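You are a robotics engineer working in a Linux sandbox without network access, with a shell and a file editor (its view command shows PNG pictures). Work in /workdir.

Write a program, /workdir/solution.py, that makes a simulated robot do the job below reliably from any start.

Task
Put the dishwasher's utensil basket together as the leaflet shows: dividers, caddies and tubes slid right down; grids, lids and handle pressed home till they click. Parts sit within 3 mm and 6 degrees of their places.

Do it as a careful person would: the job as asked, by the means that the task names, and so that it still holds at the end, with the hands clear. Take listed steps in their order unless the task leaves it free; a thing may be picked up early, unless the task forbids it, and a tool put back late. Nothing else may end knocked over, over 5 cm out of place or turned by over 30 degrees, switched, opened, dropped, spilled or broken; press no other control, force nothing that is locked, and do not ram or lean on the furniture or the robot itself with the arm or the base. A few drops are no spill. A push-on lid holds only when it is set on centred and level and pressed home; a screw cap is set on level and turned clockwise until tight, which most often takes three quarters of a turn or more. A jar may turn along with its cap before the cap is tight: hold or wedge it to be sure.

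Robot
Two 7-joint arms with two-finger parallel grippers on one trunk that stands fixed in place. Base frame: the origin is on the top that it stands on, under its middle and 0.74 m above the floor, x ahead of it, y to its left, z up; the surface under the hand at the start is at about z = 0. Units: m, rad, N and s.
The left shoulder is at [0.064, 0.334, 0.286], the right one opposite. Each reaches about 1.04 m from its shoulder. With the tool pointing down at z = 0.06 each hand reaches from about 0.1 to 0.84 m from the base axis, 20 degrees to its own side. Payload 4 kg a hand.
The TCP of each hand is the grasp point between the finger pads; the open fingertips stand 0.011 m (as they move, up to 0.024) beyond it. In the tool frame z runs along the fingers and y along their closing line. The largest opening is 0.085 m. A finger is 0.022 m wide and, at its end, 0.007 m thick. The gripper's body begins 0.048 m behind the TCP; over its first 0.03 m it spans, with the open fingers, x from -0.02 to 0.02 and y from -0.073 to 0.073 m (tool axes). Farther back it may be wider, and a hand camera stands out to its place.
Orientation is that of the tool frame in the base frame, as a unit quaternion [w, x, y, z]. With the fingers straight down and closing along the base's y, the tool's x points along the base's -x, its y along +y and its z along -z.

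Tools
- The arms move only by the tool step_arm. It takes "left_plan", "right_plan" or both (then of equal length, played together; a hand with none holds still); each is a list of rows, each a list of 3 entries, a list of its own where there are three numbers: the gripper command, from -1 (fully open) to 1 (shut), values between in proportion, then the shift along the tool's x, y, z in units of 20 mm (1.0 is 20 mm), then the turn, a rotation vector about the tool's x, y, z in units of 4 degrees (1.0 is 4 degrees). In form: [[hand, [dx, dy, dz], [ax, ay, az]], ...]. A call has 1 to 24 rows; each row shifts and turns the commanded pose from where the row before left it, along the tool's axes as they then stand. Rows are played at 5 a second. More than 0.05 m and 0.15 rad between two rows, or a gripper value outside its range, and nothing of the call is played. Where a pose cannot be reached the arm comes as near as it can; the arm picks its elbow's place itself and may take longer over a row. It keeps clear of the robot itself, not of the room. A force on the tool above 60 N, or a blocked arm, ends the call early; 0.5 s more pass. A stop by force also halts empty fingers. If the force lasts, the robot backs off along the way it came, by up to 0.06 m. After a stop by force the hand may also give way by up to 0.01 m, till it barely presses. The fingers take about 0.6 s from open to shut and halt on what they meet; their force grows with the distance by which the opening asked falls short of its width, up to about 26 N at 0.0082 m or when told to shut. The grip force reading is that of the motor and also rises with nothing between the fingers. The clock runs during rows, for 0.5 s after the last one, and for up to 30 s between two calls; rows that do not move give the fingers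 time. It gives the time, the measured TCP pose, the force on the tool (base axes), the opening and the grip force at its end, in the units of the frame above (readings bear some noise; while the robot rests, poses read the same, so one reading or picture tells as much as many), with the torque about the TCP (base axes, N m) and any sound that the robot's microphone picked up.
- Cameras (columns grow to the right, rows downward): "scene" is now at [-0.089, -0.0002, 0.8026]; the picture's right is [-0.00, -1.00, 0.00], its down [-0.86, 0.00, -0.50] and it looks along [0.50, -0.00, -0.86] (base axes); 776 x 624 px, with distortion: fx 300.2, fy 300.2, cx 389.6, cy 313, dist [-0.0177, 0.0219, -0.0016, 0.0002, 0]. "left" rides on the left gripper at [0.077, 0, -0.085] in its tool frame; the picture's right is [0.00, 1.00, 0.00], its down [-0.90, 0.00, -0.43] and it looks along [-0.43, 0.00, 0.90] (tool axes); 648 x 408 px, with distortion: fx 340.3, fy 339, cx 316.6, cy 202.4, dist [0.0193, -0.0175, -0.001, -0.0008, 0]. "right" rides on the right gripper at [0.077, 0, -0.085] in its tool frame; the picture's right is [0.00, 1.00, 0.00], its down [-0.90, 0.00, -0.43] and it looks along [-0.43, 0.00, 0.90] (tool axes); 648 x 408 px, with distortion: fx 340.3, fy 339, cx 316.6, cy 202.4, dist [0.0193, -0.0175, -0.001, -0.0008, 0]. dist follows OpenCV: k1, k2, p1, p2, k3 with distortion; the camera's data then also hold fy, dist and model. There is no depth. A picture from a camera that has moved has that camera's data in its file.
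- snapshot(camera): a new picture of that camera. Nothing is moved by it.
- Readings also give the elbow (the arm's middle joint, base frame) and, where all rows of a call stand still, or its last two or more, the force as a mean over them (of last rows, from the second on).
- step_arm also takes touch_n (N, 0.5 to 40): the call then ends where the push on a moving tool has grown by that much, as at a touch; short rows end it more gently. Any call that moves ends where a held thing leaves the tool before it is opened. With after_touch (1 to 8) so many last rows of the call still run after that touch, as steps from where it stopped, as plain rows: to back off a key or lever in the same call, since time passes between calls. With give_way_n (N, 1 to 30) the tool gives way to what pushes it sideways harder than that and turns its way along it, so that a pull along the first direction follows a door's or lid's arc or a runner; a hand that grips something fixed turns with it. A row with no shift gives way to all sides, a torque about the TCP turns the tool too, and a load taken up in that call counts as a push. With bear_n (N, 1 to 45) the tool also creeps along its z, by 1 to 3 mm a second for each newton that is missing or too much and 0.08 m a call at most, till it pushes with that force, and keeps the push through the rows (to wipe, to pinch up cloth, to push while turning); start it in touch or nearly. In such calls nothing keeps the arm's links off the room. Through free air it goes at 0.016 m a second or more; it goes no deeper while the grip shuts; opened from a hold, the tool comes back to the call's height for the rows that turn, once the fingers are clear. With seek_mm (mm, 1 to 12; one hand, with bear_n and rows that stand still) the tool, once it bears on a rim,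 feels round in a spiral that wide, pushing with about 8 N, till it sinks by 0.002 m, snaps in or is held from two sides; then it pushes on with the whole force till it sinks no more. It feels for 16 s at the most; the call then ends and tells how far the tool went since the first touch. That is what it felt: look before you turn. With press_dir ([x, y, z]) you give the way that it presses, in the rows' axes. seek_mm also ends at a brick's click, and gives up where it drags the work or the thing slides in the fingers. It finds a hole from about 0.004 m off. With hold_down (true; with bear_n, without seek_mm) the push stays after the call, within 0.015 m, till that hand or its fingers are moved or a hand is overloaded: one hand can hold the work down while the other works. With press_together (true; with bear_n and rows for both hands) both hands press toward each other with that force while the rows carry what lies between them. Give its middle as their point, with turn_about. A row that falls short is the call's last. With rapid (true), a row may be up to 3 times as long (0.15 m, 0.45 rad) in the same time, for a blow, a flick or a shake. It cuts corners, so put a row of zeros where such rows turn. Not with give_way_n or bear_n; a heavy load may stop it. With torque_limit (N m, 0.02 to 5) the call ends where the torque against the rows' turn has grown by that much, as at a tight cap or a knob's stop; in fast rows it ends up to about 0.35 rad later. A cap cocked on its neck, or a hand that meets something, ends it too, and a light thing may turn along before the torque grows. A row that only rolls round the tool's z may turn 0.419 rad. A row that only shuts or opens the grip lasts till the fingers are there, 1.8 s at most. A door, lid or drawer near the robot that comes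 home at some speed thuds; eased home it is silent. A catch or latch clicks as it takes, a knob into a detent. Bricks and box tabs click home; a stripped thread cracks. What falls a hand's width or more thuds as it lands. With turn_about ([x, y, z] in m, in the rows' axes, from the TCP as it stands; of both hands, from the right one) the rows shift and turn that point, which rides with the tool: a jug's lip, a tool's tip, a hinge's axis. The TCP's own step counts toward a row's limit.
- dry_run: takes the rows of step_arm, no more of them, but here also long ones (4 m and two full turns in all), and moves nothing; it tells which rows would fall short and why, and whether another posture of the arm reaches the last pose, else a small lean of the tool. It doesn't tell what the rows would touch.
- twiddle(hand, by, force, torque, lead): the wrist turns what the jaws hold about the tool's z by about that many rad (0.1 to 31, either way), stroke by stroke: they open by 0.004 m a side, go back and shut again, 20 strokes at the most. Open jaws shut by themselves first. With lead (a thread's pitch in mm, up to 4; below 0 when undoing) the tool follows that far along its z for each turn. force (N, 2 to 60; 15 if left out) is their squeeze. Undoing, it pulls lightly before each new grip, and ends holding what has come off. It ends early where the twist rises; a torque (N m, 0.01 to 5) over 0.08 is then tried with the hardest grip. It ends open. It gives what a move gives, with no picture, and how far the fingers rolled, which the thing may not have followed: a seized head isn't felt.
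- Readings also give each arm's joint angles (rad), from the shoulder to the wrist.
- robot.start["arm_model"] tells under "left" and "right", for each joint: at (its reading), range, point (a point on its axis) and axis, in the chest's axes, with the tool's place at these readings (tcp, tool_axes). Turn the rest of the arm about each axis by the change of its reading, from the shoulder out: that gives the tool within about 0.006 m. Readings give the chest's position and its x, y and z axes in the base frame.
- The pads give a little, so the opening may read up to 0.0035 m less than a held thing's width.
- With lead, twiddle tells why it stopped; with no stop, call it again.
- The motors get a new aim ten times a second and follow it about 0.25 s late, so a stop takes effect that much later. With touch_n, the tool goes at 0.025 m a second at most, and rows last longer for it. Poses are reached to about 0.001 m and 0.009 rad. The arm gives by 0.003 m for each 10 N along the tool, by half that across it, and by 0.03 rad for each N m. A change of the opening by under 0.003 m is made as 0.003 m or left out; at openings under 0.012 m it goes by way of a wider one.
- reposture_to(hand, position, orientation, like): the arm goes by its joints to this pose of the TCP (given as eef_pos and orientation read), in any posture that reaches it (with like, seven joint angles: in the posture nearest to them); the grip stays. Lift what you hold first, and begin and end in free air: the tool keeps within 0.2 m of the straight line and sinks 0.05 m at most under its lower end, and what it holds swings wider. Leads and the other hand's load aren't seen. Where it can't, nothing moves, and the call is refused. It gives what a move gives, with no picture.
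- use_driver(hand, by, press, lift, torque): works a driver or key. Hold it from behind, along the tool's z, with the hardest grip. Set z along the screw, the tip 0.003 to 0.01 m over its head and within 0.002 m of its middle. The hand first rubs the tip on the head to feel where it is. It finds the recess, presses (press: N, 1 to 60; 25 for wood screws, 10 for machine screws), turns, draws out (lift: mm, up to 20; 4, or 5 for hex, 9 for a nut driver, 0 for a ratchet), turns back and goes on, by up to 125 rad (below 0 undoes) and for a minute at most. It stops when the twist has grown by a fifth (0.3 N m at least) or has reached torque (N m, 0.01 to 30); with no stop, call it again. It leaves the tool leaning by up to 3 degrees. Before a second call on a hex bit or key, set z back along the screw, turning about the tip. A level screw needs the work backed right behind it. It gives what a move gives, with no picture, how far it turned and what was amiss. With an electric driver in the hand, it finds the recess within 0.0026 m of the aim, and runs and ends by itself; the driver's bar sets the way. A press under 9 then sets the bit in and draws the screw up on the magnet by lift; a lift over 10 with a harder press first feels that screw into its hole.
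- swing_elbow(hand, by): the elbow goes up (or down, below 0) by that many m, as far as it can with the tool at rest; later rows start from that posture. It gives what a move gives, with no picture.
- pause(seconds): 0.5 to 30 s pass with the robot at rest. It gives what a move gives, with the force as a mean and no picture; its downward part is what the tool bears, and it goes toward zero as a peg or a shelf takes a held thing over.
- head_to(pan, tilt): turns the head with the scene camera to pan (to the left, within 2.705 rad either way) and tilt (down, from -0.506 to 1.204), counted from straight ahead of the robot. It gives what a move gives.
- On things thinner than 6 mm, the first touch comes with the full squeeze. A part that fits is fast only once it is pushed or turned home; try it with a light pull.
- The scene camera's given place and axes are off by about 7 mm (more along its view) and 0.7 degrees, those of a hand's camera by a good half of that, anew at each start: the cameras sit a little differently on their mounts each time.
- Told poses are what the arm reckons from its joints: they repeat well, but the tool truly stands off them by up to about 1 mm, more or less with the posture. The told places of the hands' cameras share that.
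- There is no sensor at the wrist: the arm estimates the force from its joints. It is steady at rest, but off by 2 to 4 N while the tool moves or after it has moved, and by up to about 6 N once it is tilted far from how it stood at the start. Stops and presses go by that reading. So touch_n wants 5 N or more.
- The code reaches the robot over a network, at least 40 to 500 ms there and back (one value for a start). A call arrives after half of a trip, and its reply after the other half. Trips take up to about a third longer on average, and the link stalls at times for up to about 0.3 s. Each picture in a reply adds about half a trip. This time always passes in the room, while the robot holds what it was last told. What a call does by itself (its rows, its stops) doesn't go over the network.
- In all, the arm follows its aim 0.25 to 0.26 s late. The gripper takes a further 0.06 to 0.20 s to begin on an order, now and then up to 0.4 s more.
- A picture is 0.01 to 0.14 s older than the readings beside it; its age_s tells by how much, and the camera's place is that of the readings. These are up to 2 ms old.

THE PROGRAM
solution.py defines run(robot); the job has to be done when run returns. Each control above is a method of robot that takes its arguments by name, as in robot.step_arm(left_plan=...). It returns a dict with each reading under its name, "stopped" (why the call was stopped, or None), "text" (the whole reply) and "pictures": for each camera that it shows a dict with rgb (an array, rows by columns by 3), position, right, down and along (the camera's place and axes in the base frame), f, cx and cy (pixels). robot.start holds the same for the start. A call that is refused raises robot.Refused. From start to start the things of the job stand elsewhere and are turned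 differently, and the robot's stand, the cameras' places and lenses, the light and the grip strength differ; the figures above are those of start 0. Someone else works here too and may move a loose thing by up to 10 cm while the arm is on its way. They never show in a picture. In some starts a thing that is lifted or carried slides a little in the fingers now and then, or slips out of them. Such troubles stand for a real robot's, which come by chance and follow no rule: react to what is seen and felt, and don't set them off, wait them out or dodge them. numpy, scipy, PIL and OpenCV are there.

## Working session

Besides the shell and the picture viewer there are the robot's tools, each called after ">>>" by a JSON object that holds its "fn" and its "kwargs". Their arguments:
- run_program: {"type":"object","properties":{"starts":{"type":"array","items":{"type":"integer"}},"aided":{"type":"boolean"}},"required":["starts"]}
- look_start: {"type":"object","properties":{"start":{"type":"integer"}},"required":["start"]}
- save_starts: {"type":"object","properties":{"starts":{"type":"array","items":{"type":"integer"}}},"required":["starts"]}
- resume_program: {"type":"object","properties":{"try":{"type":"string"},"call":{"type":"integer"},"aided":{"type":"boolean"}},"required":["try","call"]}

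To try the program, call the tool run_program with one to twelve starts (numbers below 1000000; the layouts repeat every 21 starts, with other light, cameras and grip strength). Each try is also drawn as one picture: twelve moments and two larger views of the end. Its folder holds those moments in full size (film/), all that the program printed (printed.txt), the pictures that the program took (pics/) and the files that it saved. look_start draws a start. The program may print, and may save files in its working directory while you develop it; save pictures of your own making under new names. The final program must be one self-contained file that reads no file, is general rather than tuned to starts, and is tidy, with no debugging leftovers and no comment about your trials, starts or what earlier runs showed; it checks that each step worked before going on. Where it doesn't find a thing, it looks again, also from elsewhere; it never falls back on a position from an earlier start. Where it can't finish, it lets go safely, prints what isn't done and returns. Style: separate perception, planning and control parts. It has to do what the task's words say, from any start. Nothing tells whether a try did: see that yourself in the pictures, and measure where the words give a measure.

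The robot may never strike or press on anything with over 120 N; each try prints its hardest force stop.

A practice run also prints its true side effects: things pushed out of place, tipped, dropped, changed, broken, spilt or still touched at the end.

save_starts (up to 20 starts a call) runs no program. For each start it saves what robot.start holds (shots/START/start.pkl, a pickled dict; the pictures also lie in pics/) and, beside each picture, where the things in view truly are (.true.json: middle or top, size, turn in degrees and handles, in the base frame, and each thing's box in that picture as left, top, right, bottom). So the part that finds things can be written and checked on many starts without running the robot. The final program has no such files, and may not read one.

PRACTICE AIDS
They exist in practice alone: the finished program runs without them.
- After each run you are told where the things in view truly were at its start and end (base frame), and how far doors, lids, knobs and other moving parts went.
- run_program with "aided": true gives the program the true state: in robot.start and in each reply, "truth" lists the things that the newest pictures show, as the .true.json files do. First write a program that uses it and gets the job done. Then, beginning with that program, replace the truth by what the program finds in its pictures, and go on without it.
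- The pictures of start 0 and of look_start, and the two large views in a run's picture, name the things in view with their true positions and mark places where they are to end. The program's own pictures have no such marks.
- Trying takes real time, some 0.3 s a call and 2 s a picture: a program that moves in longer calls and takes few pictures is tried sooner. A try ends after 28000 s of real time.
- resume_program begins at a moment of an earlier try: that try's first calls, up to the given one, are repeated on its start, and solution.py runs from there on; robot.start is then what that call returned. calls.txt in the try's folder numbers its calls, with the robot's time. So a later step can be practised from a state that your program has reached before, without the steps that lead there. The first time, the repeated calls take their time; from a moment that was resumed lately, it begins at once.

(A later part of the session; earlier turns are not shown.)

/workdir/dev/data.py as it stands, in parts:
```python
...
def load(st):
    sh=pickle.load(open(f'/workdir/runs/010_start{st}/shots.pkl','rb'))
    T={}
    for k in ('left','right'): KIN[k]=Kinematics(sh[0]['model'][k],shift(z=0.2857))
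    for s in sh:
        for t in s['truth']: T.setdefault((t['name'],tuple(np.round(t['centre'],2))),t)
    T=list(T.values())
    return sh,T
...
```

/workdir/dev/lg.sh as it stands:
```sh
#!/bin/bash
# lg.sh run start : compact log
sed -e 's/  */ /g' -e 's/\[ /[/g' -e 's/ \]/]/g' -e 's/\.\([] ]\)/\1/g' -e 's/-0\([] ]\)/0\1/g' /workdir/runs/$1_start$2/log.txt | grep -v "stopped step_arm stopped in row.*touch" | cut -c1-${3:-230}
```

>>> {"fn": "resume_program", "kwargs": {"try": "027_start31", "call": 501, "aided": true}}

```text
start 31: the program ran to its end; ended at 1284 s after 34 calls; force stops 0; side effects: none; picture: runs/028_start31/film.png
truly, at the start (base frame, m): utensil basket middle [0.457, 0.091, 0.05], turned 93.0 degrees; basket divider middle [0.392, 0.521, 0.052], turned -94.0 degrees; side caddy middle [0.259, 0.528, 0.039], turned 152.0 degrees; chopstick tube middle [0.456, -0.14, 0.044], turned -180.0 degrees; basket divider middle [0.387, 0.446, 0.052], turned -94.0 degrees; side caddy middle [0.27, 0.377, 0.039], turned -47.0 degrees; chopstick tube middle [0.456, -0.22, 0.044], turned -180.0 degrees; caddy lid middle [0.36, -0.18, 0.017], turned -90.0 degrees; fork grid middle [0.081, -0.12, 0.013], turned 11.0 degrees; spoon grid middle [0.245, -0.18, 0.017], turned -90.0 degrees; caddy lid middle [0.36, -0.258, 0.017], turned -90.0 degrees; fork grid middle [0.245, -0.258, 0.017], turned -90.0 degrees; spoon grid middle [0.37, -0.102, 0.017], turned -90.0 degrees; basket handle middle [0.382, 0.37, 0.082], turned -94.0 degrees; utensil basket leaflet middle [0.627, 0.167, 0.133], turned -90.0 degrees; grid tray middle [0.34, -0.18, 0.006], turned -90.0 degrees
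truly, at the end (base frame, m): utensil basket middle [0.396, 0.151, 0.05], turned 92.0 degrees; basket divider middle [0.395, 0.099, 0.052], turned 92.0 degrees; side caddy middle [0.388, 0.281, 0.035], turned 92.0 degrees; chopstick tube middle [0.456, -0.14, 0.044], turned -180.0 degrees; basket divider middle [0.39, 0.202, 0.052], turned 92.0 degrees; side caddy middle [0.397, 0.02, 0.035], turned -88.0 degrees; chopstick tube middle [0.456, -0.22, 0.044], turned -180.0 degrees; caddy lid middle [0.36, -0.18, 0.017], turned -90.0 degrees; fork grid middle [0.396, 0.073, 0.105], turned -88.0 degrees; spoon grid middle [0.392, 0.177, 0.105], turned 92.0 degrees; caddy lid middle [0.397, 0.017, 0.076], turned 92.0 degrees; fork grid middle [0.39, 0.229, 0.105], turned 92.0 degrees; spoon grid middle [0.394, 0.125, 0.105], turned 93.0 degrees; basket handle middle [0.382, 0.37, 0.082], turned -94.0 degrees; grid tray middle [0.34, -0.18, 0.006], turned -90.0 degrees; utensil basket leaflet middle [0.627, 0.167, 0.133], turned -90.0 degrees
```

```bash
cd /workdir/dev; ./lg.sh 028 31 200; python3 sh.py 028 31 "[0,1,2,3]"
```

```text
1231.5 c4 p1 lid [0.39847808 0.01726389 0.07564149] truth[1.5, 0.3, -0.4, 0.2] tilt 0
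1231.5 c4 p1 == caddy lid left from [0.398 0.017 0.076] seat lean 1 cost 0.0
1256.0 c11 p2 press 0.002 [2.4 -1 3.3] [-0.09 0.29 0.07] [0.3985 0.0169 0.1134] 0.0 False
1257.5 c12 p2 press 0.004 [0.4 0 7.8] [-0.18 0.32 0.05] [0.3988 0.0168 0.1133] 0.0 False
1258.8 c13 p2 press 0.006 [1.1 0.8 11.6] [-0.15 0.32 0.04] [0.3987 0.0168 0.1132] 0.0 False
1260.1 c14 p2 press 0.008 [0.2 1.6 15.3] [-0.11 0.33 0.03] [0.3989 0.0166 0.1131] 0.0 False
1261.4 c15 p2 press 0.01 [-0.5 2.5 19.2] [-0.11 0.37 0.04] [0.399 0.0164 0.1131] 0.0 False
1264.8 c18 p3 press 0.012 [-1.6 3.4 22.9] [-0.07 0.37 0.04] [0.3996 0.0159 0.1131] 0.0 False
1266.1 c19 p3 press 0.014 [-1.7 2.6 26.1] [-0.05 0.46 0.05] [0.3999 0.0157 0.113] 0.0 False
1267.4 c20 p3 press 0.016 [-2.8 3.4 29.7] [-0.02 0.46 0.06] [0.4001 0.0154 0.1129] 0.0 False
1268.7 c21 p3 press 0.018000000000000002 [-1.6 3.9 31.7] [-0.01 0.45 0.05] [0.4003 0.0151 0.1129] 0.0 False
1272.1 c24 p4 press 0.020000000000000004 [-2.1 3 34.9] [0 0.46 0.09] [0.4009 0.0148 0.1128] 0.0 False
1273.5 c25 p4 press 0.022000000000000006 [-3.6 4.3 40.8] [0.07 0.49 0.09] [0.4012 0.0146 0.1127] 0.0 False
1274.9 c26 p4 press 0.024000000000000007 [-2.6 4.7 42.5] [0.09 0.48 0.08] [0.4016 0.0141 0.1128] 0.0 False
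1276.3 c27 p4 press 0.02600000000000001 [-3.4 4.3 46] [0.07 0.48 0.11] [0.4018 0.014 0.1128] 0.0 False
1280.7 c30 p5 pressed on False
```

View /tmp/o.png

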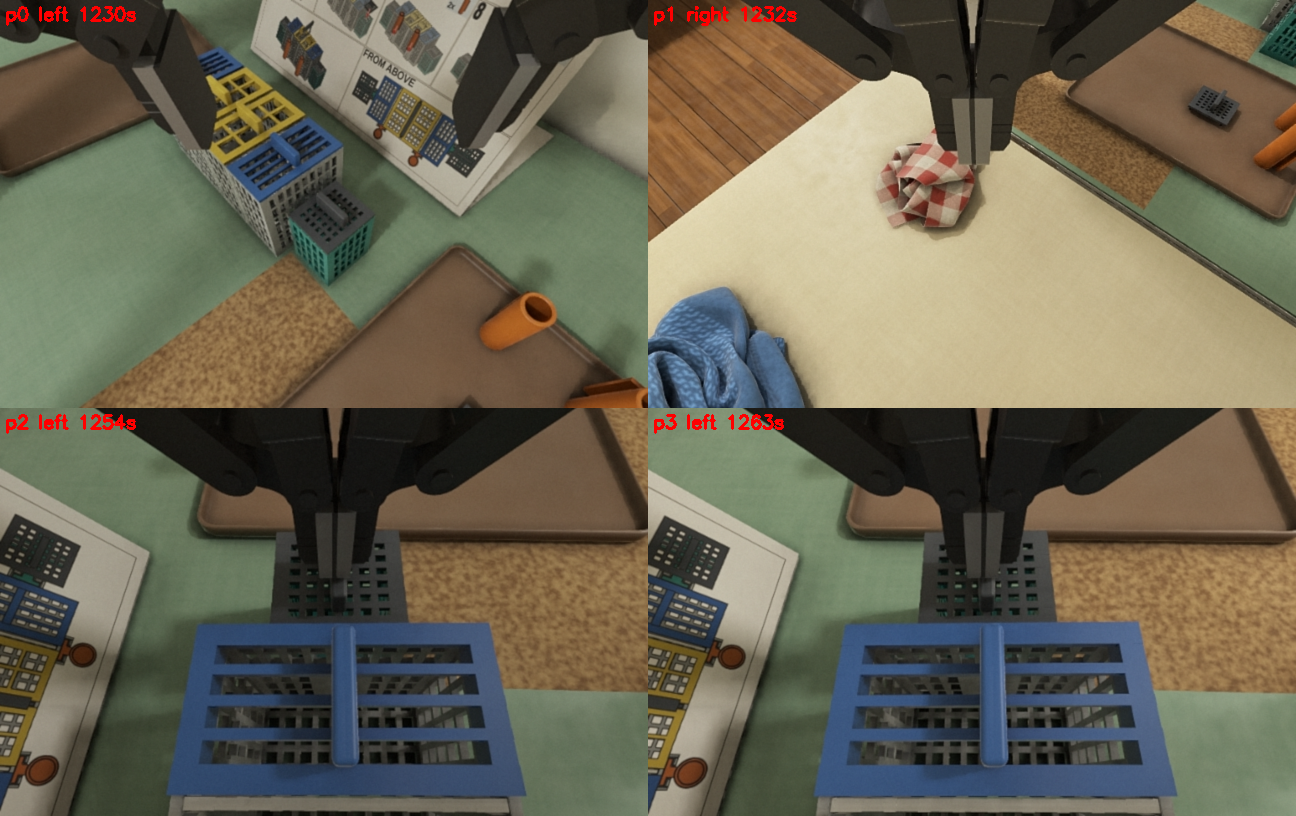

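```bash
cd /workdir/dev; python3 - <<'E'
import pickle,numpy as np
for run,ks in (('026_start32',(124,128,132)),('026_start38',(112,116,120)),('026_start30',(112,116,120)),('027_start31',(108,112,116))):
    d=pickle.load(open(f'/workdir/runs/{run}/shots.pkl','rb'))['shots']
    for k in ks:
        t=d[k]['truth'] or []
        print(run,k,[(x['name'][-5:],np.round(x['centre'],4).tolist(),x.get('tilt'),x.get('yaw'),x.get('foot_top_z')) for x in t if 'caddy' in x['name'] and x['centre'][2]>0.03])
E
for r in 023_start21 023_start22 023_start34 027_start33; do echo $r; grep -A14 "== caddy lid" ../runs/$r/log.txt | grep "entry\|  down\|pressed\|  seat" | cut -c1-140; done;  grep -n "def caddy_shape" -A14 src/b_shapes.py
```

```text
026_start32 124 [('caddy', [0.465, 0.239, 0.035], 0, 88.0, [0.0, 0.07]), ('caddy', [0.454, -0.022, 0.035], 0, -92.0, [0.0, 0.07]), ('y lid', [0.454, -0.026, 0.075], 0, 88.0, [0.062, 0.088]), ('y lid', [0.465, 0.242, 0.144], 3, -92.0, [0.129, 0.158])]
026_start32 128 [('caddy', [0.465, 0.239, 0.035], 0, 88.0, [0.0, 0.07]), ('caddy', [0.454, -0.022, 0.035], 0, -92.0, [0.0, 0.07]), ('y lid', [0.454, -0.026, 0.075], 0, 88.0, [0.062, 0.088]), ('y lid', [0.465, 0.243, 0.076], 0, -93.0, [0.063, 0.089])]
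026_start32 132 [('caddy', [0.465, 0.239, 0.035], 0, 88.0, [0.0, 0.07]), ('caddy', [0.454, -0.022, 0.035], 0, -92.0, [0.0, 0.07]), ('y lid', [0.454, -0.026, 0.075], 0, 88.0, [0.062, 0.088]), ('y lid', [0.465, 0.243, 0.075], 0, -92.0, [0.062, 0.088])]
026_start38 112 [('caddy', [0.465, 0.027, 0.035], 0, -80.0, [0.0, 0.07]), ('caddy', [0.418, 0.285, 0.035], 0, 101.0, [0.0, 0.07]), ('y lid', [0.464, 0.022, 0.149], 0, 100.0, [0.136, 0.162])]
026_start38 116 [('caddy', [0.465, 0.027, 0.035], 0, -79.0, [0.0, 0.07]), ('caddy', [0.418, 0.285, 0.035], 0, 101.0, [0.0, 0.07]), ('y lid', [0.466, 0.024, 0.076], 0, 101.0, [0.063, 0.089])]
026_start38 120 [('caddy', [0.466, 0.027, 0.035], 0, -79.0, [0.0, 0.07]), ('caddy', [0.418, 0.285, 0.035], 0, 101.0, [0.0, 0.07]), ('y lid', [0.467, 0.024, 0.075], 0, 101.0, [0.062, 0.088])]
026_start30 112 [('caddy', [0.437, 0.29, 0.035], 0, 88.0, [0.0, 0.07]), ('caddy', [0.427, 0.028, 0.035], 0, -92.0, [0.0, 0.07]), ('y lid', [0.427, 0.025, 0.088], 2, -92.0, [0.074, 0.102])]
026_start30 116 [('caddy', [0.437, 0.29, 0.035], 0, 88.0, [0.0, 0.07]), ('caddy', [0.426, 0.028, 0.035], 0, -92.0, [0.0, 0.07]), ('y lid', [0.426, 0.024, 0.076], 0, -92.0, [0.063, 0.089])]
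026_start30 120 [('caddy', [0.436, 0.289, 0.035], 0, 88.0, [0.0, 0.07]), ('caddy', [0.427, 0.027, 0.035], 0, -92.0, [0.0, 0.07]), ('y lid', [0.427, 0.023, 0.076], 0, -93.0, [0.063, 0.089])]
027_start31 108 [('caddy', [0.389, 0.284, 0.035], 0, 91.0, [0.0, 0.07]), ('caddy', [0.396, 0.021, 0.035], 0, -89.0, [0.0, 0.07]), ('y lid', [0.397, 0.018, 0.088], 0, 91.0, [0.075, 0.101])]
027_start31 112 [('caddy', [0.389, 0.284, 0.035], 0, 91.0, [0.0, 0.07]), ('caddy', [0.397, 0.021, 0.035], 0, -88.0, [0.0, 0.07]), ('y lid', [0.397, 0.017, 0.076], 0, 92.0, [0.063, 0.089])]
027_start31 116 [('caddy', [0.389, 0.282, 0.035], 0, 92.0, [0.0, 0.07]), ('caddy', [0.397, 0.02, 0.035], 0, -88.0, [0.0, 0.07]), ('y lid', [0.397, 0.016, 0.076], 0, 92.0, [0.063, 0.089])]
023_start21
1144.2 c503 p115   entry None [ 0.3 -0.7  2.9  0.1 -0.2 -0.4]
1146.7 c504 p115   down 1.2 [-0.5  0.7  1.9]
1154.6 c510 p115   pressed True
1239.8 c553 p126   entry None [ 1.9  0.3  3.2 -0.1  0.1  0.1]
023_start22
 980.8 c477 p113   entry None [ 2.1 -0.5  3.4  0.2  0.1  0.3]
 983.3 c478 p113   down 1.4 [-0.3 -0.4  1.3]
1063.5 c521 p122   entry None [ 0.1  1.1  3.4 -0.1  1.1 -0.1]
1066.2 c522 p122   down 1.4 [ 1.1 -1.1  1.4]
1075.7 c530 p122   pressed True
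023_start34
1229.3 c515 p118   entry None [-0.8 -1.5  3.7 -0.1  0.6  0.3]
027_start33
 949.0 c464 p102   entry None [-1.1  1.1  2.7 -0.1 -0.6  0.1]
 951.0 c465 p102   down 1.4 [0.7 0.9 2.6]
 958.3 c472 p102   pressed True
 963.6 c478 p104   seat 0.69 [-0.2  0.1 -0.1 -0.1 -0.6  0.1] truth[-1.2, -1.2, -0.1, 0.1] tilt 0
1026.3 c508 p109   seated? caddy lid 0.0 truth[-73.2, 258.3, -0.2, 2.1] tilt 0
1104.9 c543 p118   entry None [ 1.3 -1.1  3.3 -0.1 -0.4  0.1]
177:def caddy_shape():
178-    rows, columns = holes(4, 14.77, 12, 37), holes(5, 8.57, 5.4)
179-    plates = [(block(25, 28, (0, 4)), dict(x=columns, y=holes(5, 9.76, 6.3)))]
180-    for side in (-1, 1):
181-        plates.append((block(25, (25 * side, 28 * side), (0, 70)), dict(x=columns, z=rows)))
182-        plates.append((block((22 * side, 25 * side), 28, (0, 70)), dict(y=columns, z=rows)))
183-    rail = [block((-29.2, -25), 4, (6, 59.5)), block((-32.3, -29.2), 10, (6, 59.5))]
184-    return Shape("caddy", "teal", rail, plates)
185-
186-
187-def tube_shape():
188-    rail = [block((-16.2, -11), 4, (6, 59.5)), block((-19.3, -16.2), 10, (6, 59.5))]
189-    return Shape("tube", "orange", rail).add_rod(np.eye(4), 12 * MM, 80 * MM, bore=9 * MM)
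190-
191-
```

```bash
cd /workdir/dev; cat src/d_finding.py
```

```text
from c_vision import *  #DEV


# ======================================================================
# Perception: finding things
# ======================================================================

RESTING = (4 * MM, 4 * MM, 2 * MM, 0.03, 0.03, 0.08)
STANDING = (3 * MM, 3 * MM, 0.3 * MM, 0.0005, 0.0005, 0.02)
HANGING = (1 * MM, 1 * MM, 0.3 * MM, 0.003, 0.003, 0.02)
REGISTERED = (0.3 * MM,) * 3 + (0.001,) * 3
CALIBRATED = (0.6 * MM,) * 3 + (0.002,) * 3
UNCALIBRATED = (5 * MM,) * 3 + (0.006,) * 3
LIKELY, SURE, CLEARLY = 0.45, 0.66, 0.06      # qualities of a fit, and a difference between two
STILL = (1.5 * MM, 1.5 * MM, 0.7 * MM, 0.01, 0.01, 0.03)
LYING = (2 * MM,) * 3 + (0.03,) * 3
BOX_FRAME = np.array([point for point in product(np.linspace(0, 1, 7), repeat=3) if np.isin(point, (0, 1)).sum() > 1])


def is_upright(body):
    return body.pose[2, 2] > np.cos(4 * DEG) and body.pose[2, 3] < 8 * MM


def spun(body, vector):
    """The body's pose, turned about its middle."""
    return frame(body.middle) @ turn(*vector) @ frame(-body.middle) @ body.pose


def corners_of(box):
    return np.array([[box[i, 0], box[j, 1], box[k, 2]] for i in (0, 1) for j in (0, 1) for k in (0, 1)])


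def resting(shape, tilt=np.eye(4)):
    """The shape tilted and set on the table, its middle over the origin."""
    lowest = min(apply(tilt, corners_of(box))[:, 2].min() for box in shape.hull)
    return shift(*-apply(tilt, shape.middle)[:2], -lowest) @ tilt


def silhouette(view, solids):
    """A mask of the pixels that these (pose, boxes) cover."""
    mask = np.zeros(view.size[::-1], np.uint8)
    for pose, boxes in solids:
        for box in boxes:
            points = apply(pose, box[0] + BOX_FRAME * (box[1] - box[0]))
            points = points[(points - view.pose[:3, 3]) @ view.pose[:3, 2] > 0.01]
            if len(points):
                cv2.fillConvexPoly(mask, cv2.convexHull((8 * view.project(points)).astype(np.int32)), 1, shift=3)
    return mask.astype(np.float32)


def unexplained(view, known):
    """A mask of the pixels that neither the robot nor a known thing covers."""
    solids = [(body.pose, body.shape.bounds[None]) for body in known if body.shape is not TRAY]
    return 1 - silhouette(view, [*solids, *view.blinds])


def overlap(views, body, others):
    """How well the body's silhouette matches the patch of its colour, 0 to 1."""
    both, either = 0.0, 1.0
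    around = body.shape.bounds + np.array([[-12 * MM], [12 * MM]])
    for view in views:
        weight = silhouette(view, [(body.pose, [around])]) * unexplained(view, [o for o in others if o is not body])
        mask, likeness = silhouette(view, [(body.pose, body.shape.hull)]), view.likeness(body.shape.colours)
        both += (weight * mask * likeness).sum()
        either += (weight * np.maximum(mask, likeness)).sum()
    return both / either


def proposals(views, shape, rest, known, area, count):
    """Places in the area (low and high corner) where the pictures have a patch like the shape."""
    step = np.clip(shape.radius / 8, 5 * MM, 15 * MM)
    xs, ys = (np.arange(low, high, step) for low, high in np.transpose(area))
    cells = np.stack(np.meshgrid(xs, ys, 0.0, indexing="ij"), -1)[:, :, 0]
    inside = apply(rest, shape.face_points)
    around = apply(rest, shape.outline + 3 * step * shape.normals[shape.main].sum(1))
    around = around[box_distance(apply(inverse(rest), around * (1, 1, 0) + UP * np.clip(
        around[:, 2:], inside[:, 2].min(), inside[:, 2].max())), shape.bounds[None]) > 2 * step]
    levels = np.unique(np.quantile(inside[:, 2], [0.15, 0.4, 0.65, 0.9]).round(2))
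    volume = np.zeros((len(levels), *cells.shape[:2], 2), np.float32)
    for view in views:
        mask = unexplained(view, known)
        likeness = view.likeness(shape.colours) * (view.texture if shape.perforated else 1)
        layers = cv2.GaussianBlur(np.dstack([likeness * mask, mask]), (0, 0), 2)
        for layer, level in zip(volume, levels):
            layer += sample(layers, view.project(cells + UP * level)) * view.covers(cells + UP * level)[..., None]
    volume = volume[..., 0] / (volume[..., 1] + 0.3)
    points = np.concatenate([inside, around])
    weights = np.r_[np.full(len(inside), 1 / len(inside)), np.full(len(around), -0.7 / len(around))]
    level_of = np.abs(points[:, 2:] - levels).argmin(1)
    half = int(np.hypot(*points.T[:2]).max() / step) + 2
    heat = np.zeros(cells.shape[:2], np.float32)
    for yaw in range(0, 360, 15):
        kernels = np.zeros((len(levels), 2 * half + 1, 2 * half + 1), np.float32)
        offsets = np.round(apply(turn(z=yaw * DEG), points)[:, :2] / step).astype(int) + half
        np.add.at(kernels, (level_of, *offsets.T), weights)
        heat = np.maximum(heat, sum(cv2.filter2D(layer, -1, kernel, borderType=cv2.BORDER_CONSTANT)
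                                    for layer, kernel in zip(volume, kernels)))
    for _ in range(count):
        best = np.unravel_index(heat.argmax(), heat.shape)
        if heat[best] < 0.12:
            return
        HEAT[0] = heat[best]  #LOG
        yield cells[best]
        heat[np.linalg.norm(cells - cells[best], axis=2) < 0.6 * shape.radius] = 0


def best_views(views, body, others, count):
    points = body.shape.face_points[thinned(np.arange(len(body.shape.face_points)), 300)]
    merits = [in_sight(view, body, points, others).mean() / view.pixel_size(body.middle) for view in views]
    return [views[k] for k in np.argsort(merits)[::-1][:count] if merits[k] > 0.25 * max(merits)]


def share_in_sight(views, body, others):
    """How much of what the best of the views could show of the body it does show."""
    points = body.shape.face_points[thinned(np.arange(len(body.shape.face_points)), 300)]
    eyes = [apply(inverse(body.pose), view.pose[:3, 3]) for view in views]
    return max(in_sight(view, body, points, others).sum() / (1 + (~hidden_by(body.shape.bars, eye, points, 0.4 * MM)).sum())
               for view, eye in zip(views, eyes))


def quality(views, body, others=()):
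    """How well the pictures bear out the body's edges and colour, 0 to 1."""
    share, count = agreement(views, body, others)
    fills = [sample(view.likeness(body.shape.colours), view.project(places)[None])[0]
             for view in views for places in [face_places(view, body, others)] if len(places)]
    if not fills:
        return 0.0
    return share * count / (count + 15) * min(1.0, np.concatenate(fills).mean() / (0.35 if body.shape is TUBE else 0.6))


def fit_alone(views, body, others, spread, view_spread, reaches=(3, 2, 1.5), about=None):
    """Fits one body and tells its quality; the cameras give way for this fit only."""
    poses = [view.pose for view in views]
    play = Play(frame(body.middle) if about is None else about, spread)
    fit(views, {body: play}, others, [view_spread] * len(views), reaches=reaches)
    merit = quality(views, body, others)
    for view, pose in zip(views, poses):
        view.pose = pose
    return merit


def locate(views, shape, poses, span, others, spread=RESTING, view_spread=CALIBRATED, keep=4, most_views=4):
    """The body that fits best within `span` of one of the poses, and its quality."""
    probe = Body(shape, poses[0])
    views = best_views(views, probe, others, most_views)
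    if not views:
        return probe, 0.0
    step = max(span / 5, 2 * MM)
    shifts = lattice_of(step, span, span, 0)
    scores = search(views, probe, poses, shifts, step, others)
    tried, results = [], []
    for row in np.argsort(-scores.max(1)):
        if len(tried) == keep or any(gap_between(poses[row], pose)[1] < 25 * DEG for pose in tried):
            continue
        tried.append(poses[row])
        body = Body(shape, frame(shifts[scores[row].argmax()]) @ poses[row])
        for fine in (step / 2, step / 4)[:1 + (step > 4 * MM)]:
            turned = [spun(body, (0, 0, k * min(fine / shape.radius, 5 * DEG))) for k in range(-2, 3)]
            near = lattice_of(fine, 3 * fine, 3 * fine, 0)
            fine_scores = search(views, body, turned, near, fine, others)
            best_turn, best_shift = np.unravel_index(fine_scores.argmax(), fine_scores.shape)
            body.pose = frame(near[best_shift]) @ turned[best_turn]
        results.append((body, fit_alone(views, body, others, spread, view_spread, (4, 3, 2, 1.5))))
    return max(results, key=lambda result: result[1] + overlap(views, result[0], others))


def check_turn(views, body, others, **options):
    """Tries the body at all turns about its own axis, since several of them look much alike."""
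    poses = [body.pose @ turn(z=yaw * DEG) for yaw in range(0, 360, 10 if body.shape is TUBE else 90)]
    return locate(views, body.shape, poses, 6 * MM, others, most_views=5, **options)


def stands_free(body, others):
    """Whether the body keeps out of the other things and out from under the leaflet."""
    def clashes(other):
        local = apply(inverse(other.pose), body.middle)
        if other.shape is body.shape is TRAY:
            return np.linalg.norm(local) < TRAY.radius
        if other.shape is LEAFLET:
            return local[0] > 0 and abs(local[1]) < 0.21
        inside = box_distance(local[None], other.shape.hull)[0] < 0 or np.linalg.norm(local - other.shape.middle) < 12 * MM
        return inside and TRAY not in (body.shape, other.shape)

    return not any(map(clashes, others))


def area_around(point, reach):
    return np.array([point[:2] - reach, point[:2] + reach])


def find(views, shape, known, area, count, tilt=np.eye(4), yaws=range(0, 360, 10), **options):
    """Up to `count` bodies of the shape that rest in the area and are not known yet."""
    rest, found, doubtful = shift(z=2 * MM * (shape is not BASKET)) @ resting(shape, tilt), [], []
    for place in proposals(views, shape, rest, known, area, 4 + 2 * count):
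        poses = [frame(place) @ turn(z=yaw * DEG) @ rest for yaw in yaws]
        body, merit = locate(views, shape, poses, max(0.4 * shape.radius, 16 * MM), [*known, *found], **options)
        if merit > 0.7 * LIKELY and shape in (CADDY, TUBE):
            body, merit = check_turn(views, body, [*known, *found], **options)
        LOG.append((shape.name, np.r_[place[:2], HEAT[0]], merit, body))  #LOG
        if merit > SURE and stands_free(body, [*known, *found]):
            found.append(body)
        elif merit > LIKELY:
            doubtful.append((merit, body))
        if len(found) == count:
            break
    for _, body in sorted(doubtful, key=lambda item: -item[0]):
        if len(found) < count and stands_free(body, [*known, *found]):
            found.append(body)
    return found


def follow(views, body, others, spread):
    """Where a body is now that has stayed about where it was, and the quality of that."""
    others, best = [other for other in others if other is not body], Body(body.shape, body.pose)
    merit = fit_alone(views, best, others, spread, CALIBRATED, (3, 3, 2, 1.5))
    for span, widest_turn in ((14 * MM, 12), (40 * MM, 30)):
        if merit < SURE:
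            poses = [spun(body, (0, 0, yaw * DEG)) for yaw in np.linspace(-widest_turn, widest_turn, 9)]
            farther, farther_merit = locate(views, body.shape, poses, span, others, spread)
            if farther_merit > merit + CLEARLY and stands_free(farther, others):
                best, merit = farther, farther_merit
    return best, merit


def calibrate(views, basket):
    """How a hand's camera really sits on its mount, from views of the basket; None if they disagree."""
    shifts = lattice_of(2 * MM, 18 * MM, 18 * MM, 14 * MM)
    seen = np.concatenate([shifts[search([view], basket, [basket.pose], shifts, 2 * MM)[0].argmax()]
                           for view in views])
    rows = np.vstack([np.hstack([np.eye(3)[:, :2], -view.pose[:3, :3]]) for view in views])
    weights = np.ones(len(seen))
    for _ in range(6):
        errors = np.linalg.lstsq(rows * weights[:, None], seen * weights, rcond=None)[0]
        weights = 1 / np.hypot(rows @ errors - seen, 1.5 * MM)
    trial = Body(BASKET, shift(*errors[:2]) @ basket.pose)
    for view in views:
        view.pose = view.told @ frame(errors[2:])
    rest = fit(views, {trial: Play(trial.pose, STANDING)}, view_spread=[REGISTERED] * len(views),
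               mount_spread=(3 * MM,) * 3 + (0.01,) * 3, reaches=(3, 3, 2, 1.5, 1.5))
    if np.mean([agreement([view], trial)[0] for view in views]) < 0.62:
        return None
    basket.pose = trial.pose
    return frame(errors[2:]) @ rest


def register(views, basket, others):
    """Moves the basket as the first view shows it, and the other cameras till they agree; tells how well they do."""
    shifts = lattice_of(1 * MM, 4 * MM, 4 * MM, 0)
    seen = [shifts[sum(search([view], basket, [basket.pose], shifts, 1 * MM, others, main_only)[0]
                       for main_only in (True, False)).argmax()] for view in views]
    basket.pose = frame(seen[0]) @ basket.pose
    for view, offset in zip(views, seen):
        view.pose = frame(seen[0] - offset) @ view.pose
    fit(views, {basket: Play(basket.pose, STANDING)}, others, work_spreads(views))
    return agreement(views, basket, others)[0]


def work_spreads(views):
    """How far the working hand's camera and the ones that look on may be off."""
    return [(0.4 * MM,) * 3 + (0.002,) * 3] + [(1 * MM,) * 3 + (0.004,) * 3] * (len(views) - 1)


def turn_basket_right(views, basket):
    """Puts the side with the tubes' channels where the views of the long walls show it."""
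    def match(pose):
        offsets = []
        for view in views:
            edges = Edges(view, Body(BASKET, pose), most=4000)
            x, y, z = BASKET.points[edges.index].T
            near_side = y * apply(inverse(pose), view.pose[:3, 3])[1] > 0
            at_channels = (np.abs(np.abs(x) - 52 * MM) < 15 * MM) & (np.abs(y) > 41 * MM) & (z < 62 * MM)
            offsets += list(edges.match(2.0)[near_side & at_channels])
        MATCH.append((np.nan_to_num(np.exp(-np.square(offsets) / 0.8)).mean(), len(offsets)))  #LOG
        return np.nan_to_num(np.exp(-np.square(offsets) / 0.8)).sum() / (len(offsets) + 1)

    views = [view for view in views if abs(unit(view.pose[:3, 3] - basket.middle) @ basket.pose[:3, 1]) > 0.38]
    basket.pose = max(basket.pose, basket.pose @ turn(z=np.pi), key=match)


def see_in_hand(views, part, held, others):
    """Finds how the part lies between the pads, where it may have slid or turned; tells the quality."""
    tool, rest = views[0].tool, [other for other in others if other is not part]

    def fitted(pose, doubt=CLEARLY):
        trial = Body(part.shape, pose)
        merit = fit_alone(views, trial, rest, in_hand_spread(part), CALIBRATED, (3, 3, 2), tool)
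        return merit + agreement(views, trial, rest, True)[0] - doubt, merit, trial.pose

    def searched(pose, angles, step, span):
        trial = Body(part.shape, pose)
        poses = [spun(trial, tool[:3, 1] * angle * DEG) for angle in angles]
        shifts = lattice_of(step, span, 0, span) @ tool[:3, :3].T
< truncated lines 293-344 >
...   points = first[facet] + out * (second - first)[facet] + out * across * (third - second)[facet]
    return points.astype(np.float32), hull.equations[facet, :3].astype(np.float32)


def evidence(view, shape, known):
    """For each pixel, from -1 to 1, how much it speaks for a part of that shape that isn't known yet."""
    def beyond(bodies):
        return cv2.erode(unexplained(view, bodies), np.ones((7, 7)))

    likeness = view.likeness(shape.colours) * (view.texture if shape.perforated else 1)
    patch = cv2.morphologyEx(likeness, cv2.MORPH_CLOSE, cv2.getStructuringElement(cv2.MORPH_ELLIPSE, (15, 15)))
    basket = next(body for body in known if body.shape.name == BASKET.name)
    seated = [Body(piece, basket.pose @ pose) for piece, pose in basket.shape.pieces]
    telling = beyond([body for body in known if body.shape is LEAFLET or body.shape.colours[0] in shape.colours])
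    if shape is DIVIDER:
        telling *= beyond([basket])
    elif "dark" in shape.colours:
        telling *= np.maximum(beyond([basket]), 1 - beyond([body for body in seated if body.shape is not DIVIDER]))
        patch *= np.clip(2 - 6 * cv2.GaussianBlur(view.likeness(("yellow", "blue", "teal")), (0, 0), 6), 0, 1)
    return np.clip(3 * patch - 1, 0, 1) * telling - np.clip(1 - 3 * patch, 0, 1) * (0.25 + 0.75 * unexplained(view, known))


class Swarm:
    """Many guesses at a part's pose, which are bettered by how their silhouettes cover its patches."""

    def __init__(self, views, shape, known, area):
        size = int(40000 * np.prod(area[1] - area[0]))
        self.views, self.shape, self.random = views, shape, np.random.default_rng(0)
        self.points, self.normals = skin_of(shape)
        self.maps = [evidence(view, shape, known) for view in views]
        self.middles = self.random.uniform([*area[0], 0], [*area[1], 0.14], (size, 3))
        self.axes = Rotation.random(size, 0).as_matrix()

    def scores(self, middles, axes, blur):
        turned = axes.astype(np.float32).transpose(0, 2, 1)
        points, normals = self.points @ turned, self.normals @ turned
        middles[:, 2] = np.maximum(middles[:, 2], -points[..., 2].min(1))
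        points, total = points + middles[:, None].astype(np.float32), 0.0
        for view, image in zip(self.views, self.maps):
            sight = view.pose[:3, 3].astype(np.float32) - points
            areas = np.maximum((sight * normals).sum(2), 0) / (sight * sight).sum(2) ** 1.5
            image = np.pad(cv2.GaussianBlur(image, (0, 0), blur)[1:-1, 1:-1], 1)
            total = total + (areas * sample(image, view.project(points))).mean(1)
        return total * 4 * 0.33 ** 2 / len(self.views)

    def settle(self, size=100, brood=12, rounds=22):
        """The poses at which the best guesses end up, the best first, and its score."""
        batches = [slice(first, first + 5000) for first in range(0, len(self.middles), 5000)]
        scores = np.concatenate([self.scores(self.middles[batch], self.axes[batch], 6) for batch in batches])
        chosen = np.argsort(-scores)[:size]
        middles, axes, rows = self.middles[chosen], self.axes[chosen], np.arange(size)
        for step in np.geomspace(1, 0.07, rounds):
            noise = step * self.random.normal(size=(size, brood, 6)) * (np.arange(brood) > 0)[:, None]
            tried_middles = (middles[:, None] + 12 * MM * noise[..., :3]).reshape(-1, 3)
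            turns = Rotation.from_rotvec(0.4 * noise[..., 3:].reshape(-1, 3)).as_matrix()
            tried_axes = turns @ np.repeat(axes, brood, axis=0)
            scores = self.scores(tried_middles, tried_axes, 2 + 4 * step).reshape(size, brood)
            best = rows * brood + scores.argmax(1)
            middles, axes = tried_middles[best], tried_axes[best]
        order = np.argsort(-scores.max(1))
        return [frame(middles[k], axes[k]) @ frame(-self.shape.middle) for k in order], scores.max()

    def support(self, body, others):
        """The mean evidence at the places where the views should show the body."""
        places = [face_places(view, body, others) for view in self.views]
        values = [sample(image, view.project(seen)[None])[0]
                  for view, image, seen in zip(self.views, self.maps, places) if len(seen)]
        return np.concatenate(values).mean() if values else 0.0

    def rule_out(self, body):
        for view, image in zip(self.views, self.maps):
            covered = cv2.dilate(silhouette(view, [(body.pose, body.shape.bounds[None])]), np.ones((9, 9)))
            image[(covered > 0) & (image > 0)] = 0


def look_alikes(shape):
    """Turns after which the shape has much the same silhouette."""
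    if shape is TUBE:
        upside_down = shift(z=shape.bounds[1, 2]) @ turn(x=np.pi)
        return [way @ turn(z=yaw * DEG) for way in (np.eye(4), upside_down) for yaw in range(0, 360, 45)]
    sides = shape.bounds[1] - shape.bounds[0]
    turns = [axes for axes in Rotation.create_group("O").as_matrix().round()
             if np.abs(np.log(np.abs(axes) @ sides / sides)).max() < 0.25 and (shape is CADDY or axes[:, 0].sum() > 0)]
    return [frame(shape.middle, axes) @ frame(-shape.middle) for axes in turns]


def distinct(shape, poses):
    """The poses in which the shape fills another space than in any before them."""
    seen = []
    for pose in poses:
        corners = apply(pose, corners_of(shape.bounds))
        if all(np.linalg.norm(corners[:, None] - other, axis=2).min(1).mean() > 0.25 * shape.radius for other in seen):
            seen.append(corners)
            yield pose


def find_seated(views, shape, home, others):
    """The body that has fallen into its seat by itself, in a list; an empty one if none has."""
    body = Body(shape, home)
    seeing = best_views(views, body, others, 4)
    merit = fit_alone(seeing, body, others, LYING, CALIBRATED) if seeing else 0.0
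    note("  seated?", shape.name, round(merit, 2), off_truth(body))  #LOG
    return [body] if merit > LIKELY + 0.13 and stands_free(body, others) else []


def fit_tumbled(views, shape, pose, others, steps):
    """Fits a body whose pose is known only roughly, first by its outline; gives it with its merit."""
    body = Body(shape, pose)
    for step in steps:
        poses = [spun(body, vector * step / shape.radius) for vector in (np.zeros(3), *np.eye(3), *-np.eye(3))]
        shifts = lattice_of(step, 2 * step, 2 * step, 2 * step)
        scores = search(views, body, poses, shifts, step, others)
        best_pose, best_shift = np.unravel_index(scores.argmax(), scores.shape)
        body.pose = frame(shifts[best_shift]) @ poses[best_pose]
    fit(views, {body: Play(frame(body.middle), ADRIFT)}, others, reaches=(6, 4, 3), main_only=True)
    return body, fit_alone(views, body, others, LYING, CALIBRATED)


def penetration(body, others):
    """How deep the body would reach into other things or the table."""
    lowest = apply(body.pose, body.shape.outline)[:, 2].min()
    return -min(0.0, lowest, *(separation(body.pose, body.shape.hull, other.pose, other.shape.hull) for other in others))


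def find_tumbled(views, shape, known, area, count):
    """Up to `count` bodies of the shape that lie in the area and are not known yet."""
    swarm, found = Swarm(views, shape, known, area), []
    for _ in range(count + 3):
        poses, score = swarm.settle()
        others, results = [*known, *found], []
        seeing = best_views(views, Body(shape, poses[0]), others, 4)
        if score < 0.08 or not seeing:
            break
        for pose in islice(distinct(shape, poses), 3):
            results += [fit_tumbled(seeing, shape, pose @ way, others, (3 * MM, 1.5 * MM)) for way in look_alikes(shape)]
            body, merit = max(results, key=lambda result: result[1] + overlap(seeing, result[0], others))
            if merit < SURE:
                results += [fit_tumbled(seeing, shape, pose @ way, others, np.array([7, 7, 5, 5, 3, 3, 2, 1.5]) * MM)
                            for way in look_alikes(shape)[:4]]
                body, merit = max(results, key=lambda result: result[1] + overlap(seeing, result[0], others))
            if merit > SURE:
                break
        LOG.append((swarm.support(body, others), poses, results))  #LOG
        note("  tumbled", shape.name, round(score, 2), round(swarm.support(body, others), 2), round(merit, 2), np.round(body.middle, 3), round(np.degrees(np.arccos(body.pose[2, 2]))), off_truth(body))  #LOG
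        is_real = merit > LIKELY and swarm.support(body, others) > 0.25 and penetration(body, others) < 4 * MM
        found += [body] if is_real else []
        if len(found) == count:
            break
        swarm.rule_out(body if is_real else Body(shape, poses[0]))
    return found


# ======================================================================
# Perception: a divider by its holes, where its colour doesn't set it off
# ======================================================================

HOLE_PLACES = np.array(list(product([0.0], *(np.mean(spans, axis=1) for spans in DIVIDER_HOLES.values()))))
HOLE_PITCH = np.ptp(HOLE_PLACES[[0, len(DIVIDER_HOLES["z"]) + 1]], axis=0)


def hole_grids(view):
    """Sets of dark patches in rows and columns: their numbers along both, and their rays."""
    _, _, stats, centres = cv2.connectedComponentsWithStats((view.hollows > 0.45).astype(np.uint8), connectivity=4)
    small = (stats[:, cv2.CC_STAT_AREA] > 4) & (stats[:, cv2.CC_STAT_AREA] < 250)
    centres, sizes = centres[small], np.log(stats[small, cv2.CC_STAT_AREA])
    tree, taken, cells = cKDTree(centres), np.zeros(len(centres), bool), lattice_of(1, 8, 8)
    terms = np.column_stack([np.ones(len(cells)), cells, cells ** 2, cells.prod(1)])
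    for seed, centre in enumerate(centres if len(centres) > 8 else ()):
        first, *steps = centres[tree.query(centre, 9)[1][1:]] - centre
        second = next((step for step in steps if abs(unit(step) @ unit(first)) < 0.8), None)
        if taken[seed] or second is None or np.linalg.norm(second) > 30:
            continue
        expected, matched = centre + cells @ (first, second), ~cells.any(1)
        for _ in range(10):
            misses, nearest = tree.query(expected)
            adjoining = np.abs(cells[:, None] - cells[matched]).sum(2).min(1) < 2
            matched = adjoining & (misses < 0.15 * np.linalg.norm(first) + 0.6) & (np.abs(sizes[nearest] - sizes[seed]) < 0.9)
            if matched.sum() < 4:
                break
            normal = terms[matched].T @ terms[matched] + np.diag([1e-6] * 3 + [10] * 3)
            expected = terms @ np.linalg.solve(normal, terms[matched].T @ centres[nearest[matched]])
        if matched.sum() > 8 and taken[nearest[matched]].mean() < 0.7:
            taken[nearest[matched]] = True
            yield cells[matched], view.rays(centres[nearest[matched]])


def through_known_holes(view, rays, known):
    """The share of the rays that pass through a hole in the first known plate they meet."""
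    def distances(body, boxes):
        camera = inverse(body.pose) @ view.pose
        enter, leave = ray_spans(camera[:3, 3], unit(rays) @ camera[:3, :3].T, boxes)
        return np.where(enter < leave, enter, 9.0).min(1)

    plates, bars = np.min([(distances(body, body.shape.hull), distances(body, body.shape.bars))
                           for body in known if body.shape.perforated], axis=0)
    return (bars > plates + 3 * MM).mean()


def hole_planes(views, view, cells, rays):
    """Where the holes would lie if they were a divider's: how well the other views agree, a frame, the holes in it."""
    for shear, order in product((0, 1, -1), (1, -1)):
        numbers = (cells + np.outer(cells[:, 1], (shear, 0)))[:, ::order]
        spots = np.column_stack([np.zeros(len(cells)), numbers - np.median(numbers, axis=0).round()]) * HOLE_PITCH
        _, turns, places, _ = cv2.solvePnPGeneric(spots, rays[:, :2].copy(), np.eye(3), None, flags=cv2.SOLVEPNP_IPPE)
        for vector, place in zip(turns, places):
            plane = view.pose @ frame(place.ravel(), rotation(vector))
            shifts = np.outer(np.linspace(-0.06, 0.06, 25), plane[:3, 3] - view.pose[:3, 3])
            scores = np.zeros(len(shifts))
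            for other in [other for other in views if other is not view]:
                on_holes, on_bars = (sample(other.hollows, other.project(apply(plane, points) + shifts[:, None]))
                                     for points in (spots, spots + HOLE_PITCH / 2))
                scores += np.maximum(0, (on_holes - on_bars).sum(1)) / (len(spots) + 20)
            yield scores.max(), frame(shifts[scores.argmax()]) @ plane, spots


def fit_on_holes(views, plane, spots, others):
    """The divider that fits best with its holes at these spots of the plane, and its quality."""
    places = [way @ frame(-hole) for way in (np.eye(4), turn(x=np.pi)) for hole in HOLE_PLACES]
    places = [place for place in places if (cKDTree(apply(place, HOLE_PLACES)).query(spots)[0] < 1 * MM).mean() > 0.8
              and penetration(Body(DIVIDER, plane @ place), others) < 10 * MM]
    body = Body(DIVIDER, plane @ places[0] if places else plane)
    views = places and best_views(views, body, others, 4)
    if not views:
        return body, 0.0
    scores = search(views, body, [plane @ place for place in places], lattice_of(*[2 * MM] * 4), 2 * MM, others)
    place = places[scores.max(1).argmax()]
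    body.pose = plane @ place
    fit_alone(views, body, others, (3 * MM,) * 3 + (0.08,) * 3, CALIBRATED)
    body = max((Body(DIVIDER, body.pose @ inverse(place) @ other_place) for other_place in places),
               key=lambda trial: quality(views, trial, others) + agreement(views, trial, others, True)[0]
               - penetration(trial, others) / (30 * MM))
    return body, fit_alone(views, body, others, LYING, CALIBRATED)


def find_by_holes(views, known, area, count):
    """Up to `count` dividers in the area that are not known yet."""
    guesses = [guess for view in views for cells, rays in hole_grids(view) if through_known_holes(view, rays, known) < 0.8
               for guess in hole_planes(views, view, cells, rays)]
    low, high, found = (*area[0], -8 * MM), (*area[1], 0.17), []
    guesses = [guess for guess in guesses if np.all((low < guess[1][:3, 3]) & (guess[1][:3, 3] < high))]
    for _, plane, spots in sorted(guesses, key=lambda guess: -guess[0])[:10]:
        others = [*known, *found]
        if len(found) < count and stands_free(Body(DIVIDER, plane @ frame(-DIVIDER.middle)), others):
            body, merit = fit_on_holes(views, plane, spots, others)
            if merit > LIKELY: note("  by holes", round(merit, 2), np.round(body.middle, 3), round(penetration(body, others) / MM), off_truth(body))  #LOG
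            if merit > SURE and penetration(body, others) < 4 * MM and stands_free(body, others):
                found.append(body)
    return found
LOG=[];HEAT=[0];MATCH=[];note=off_truth=lambda *a: None  #LOG
```

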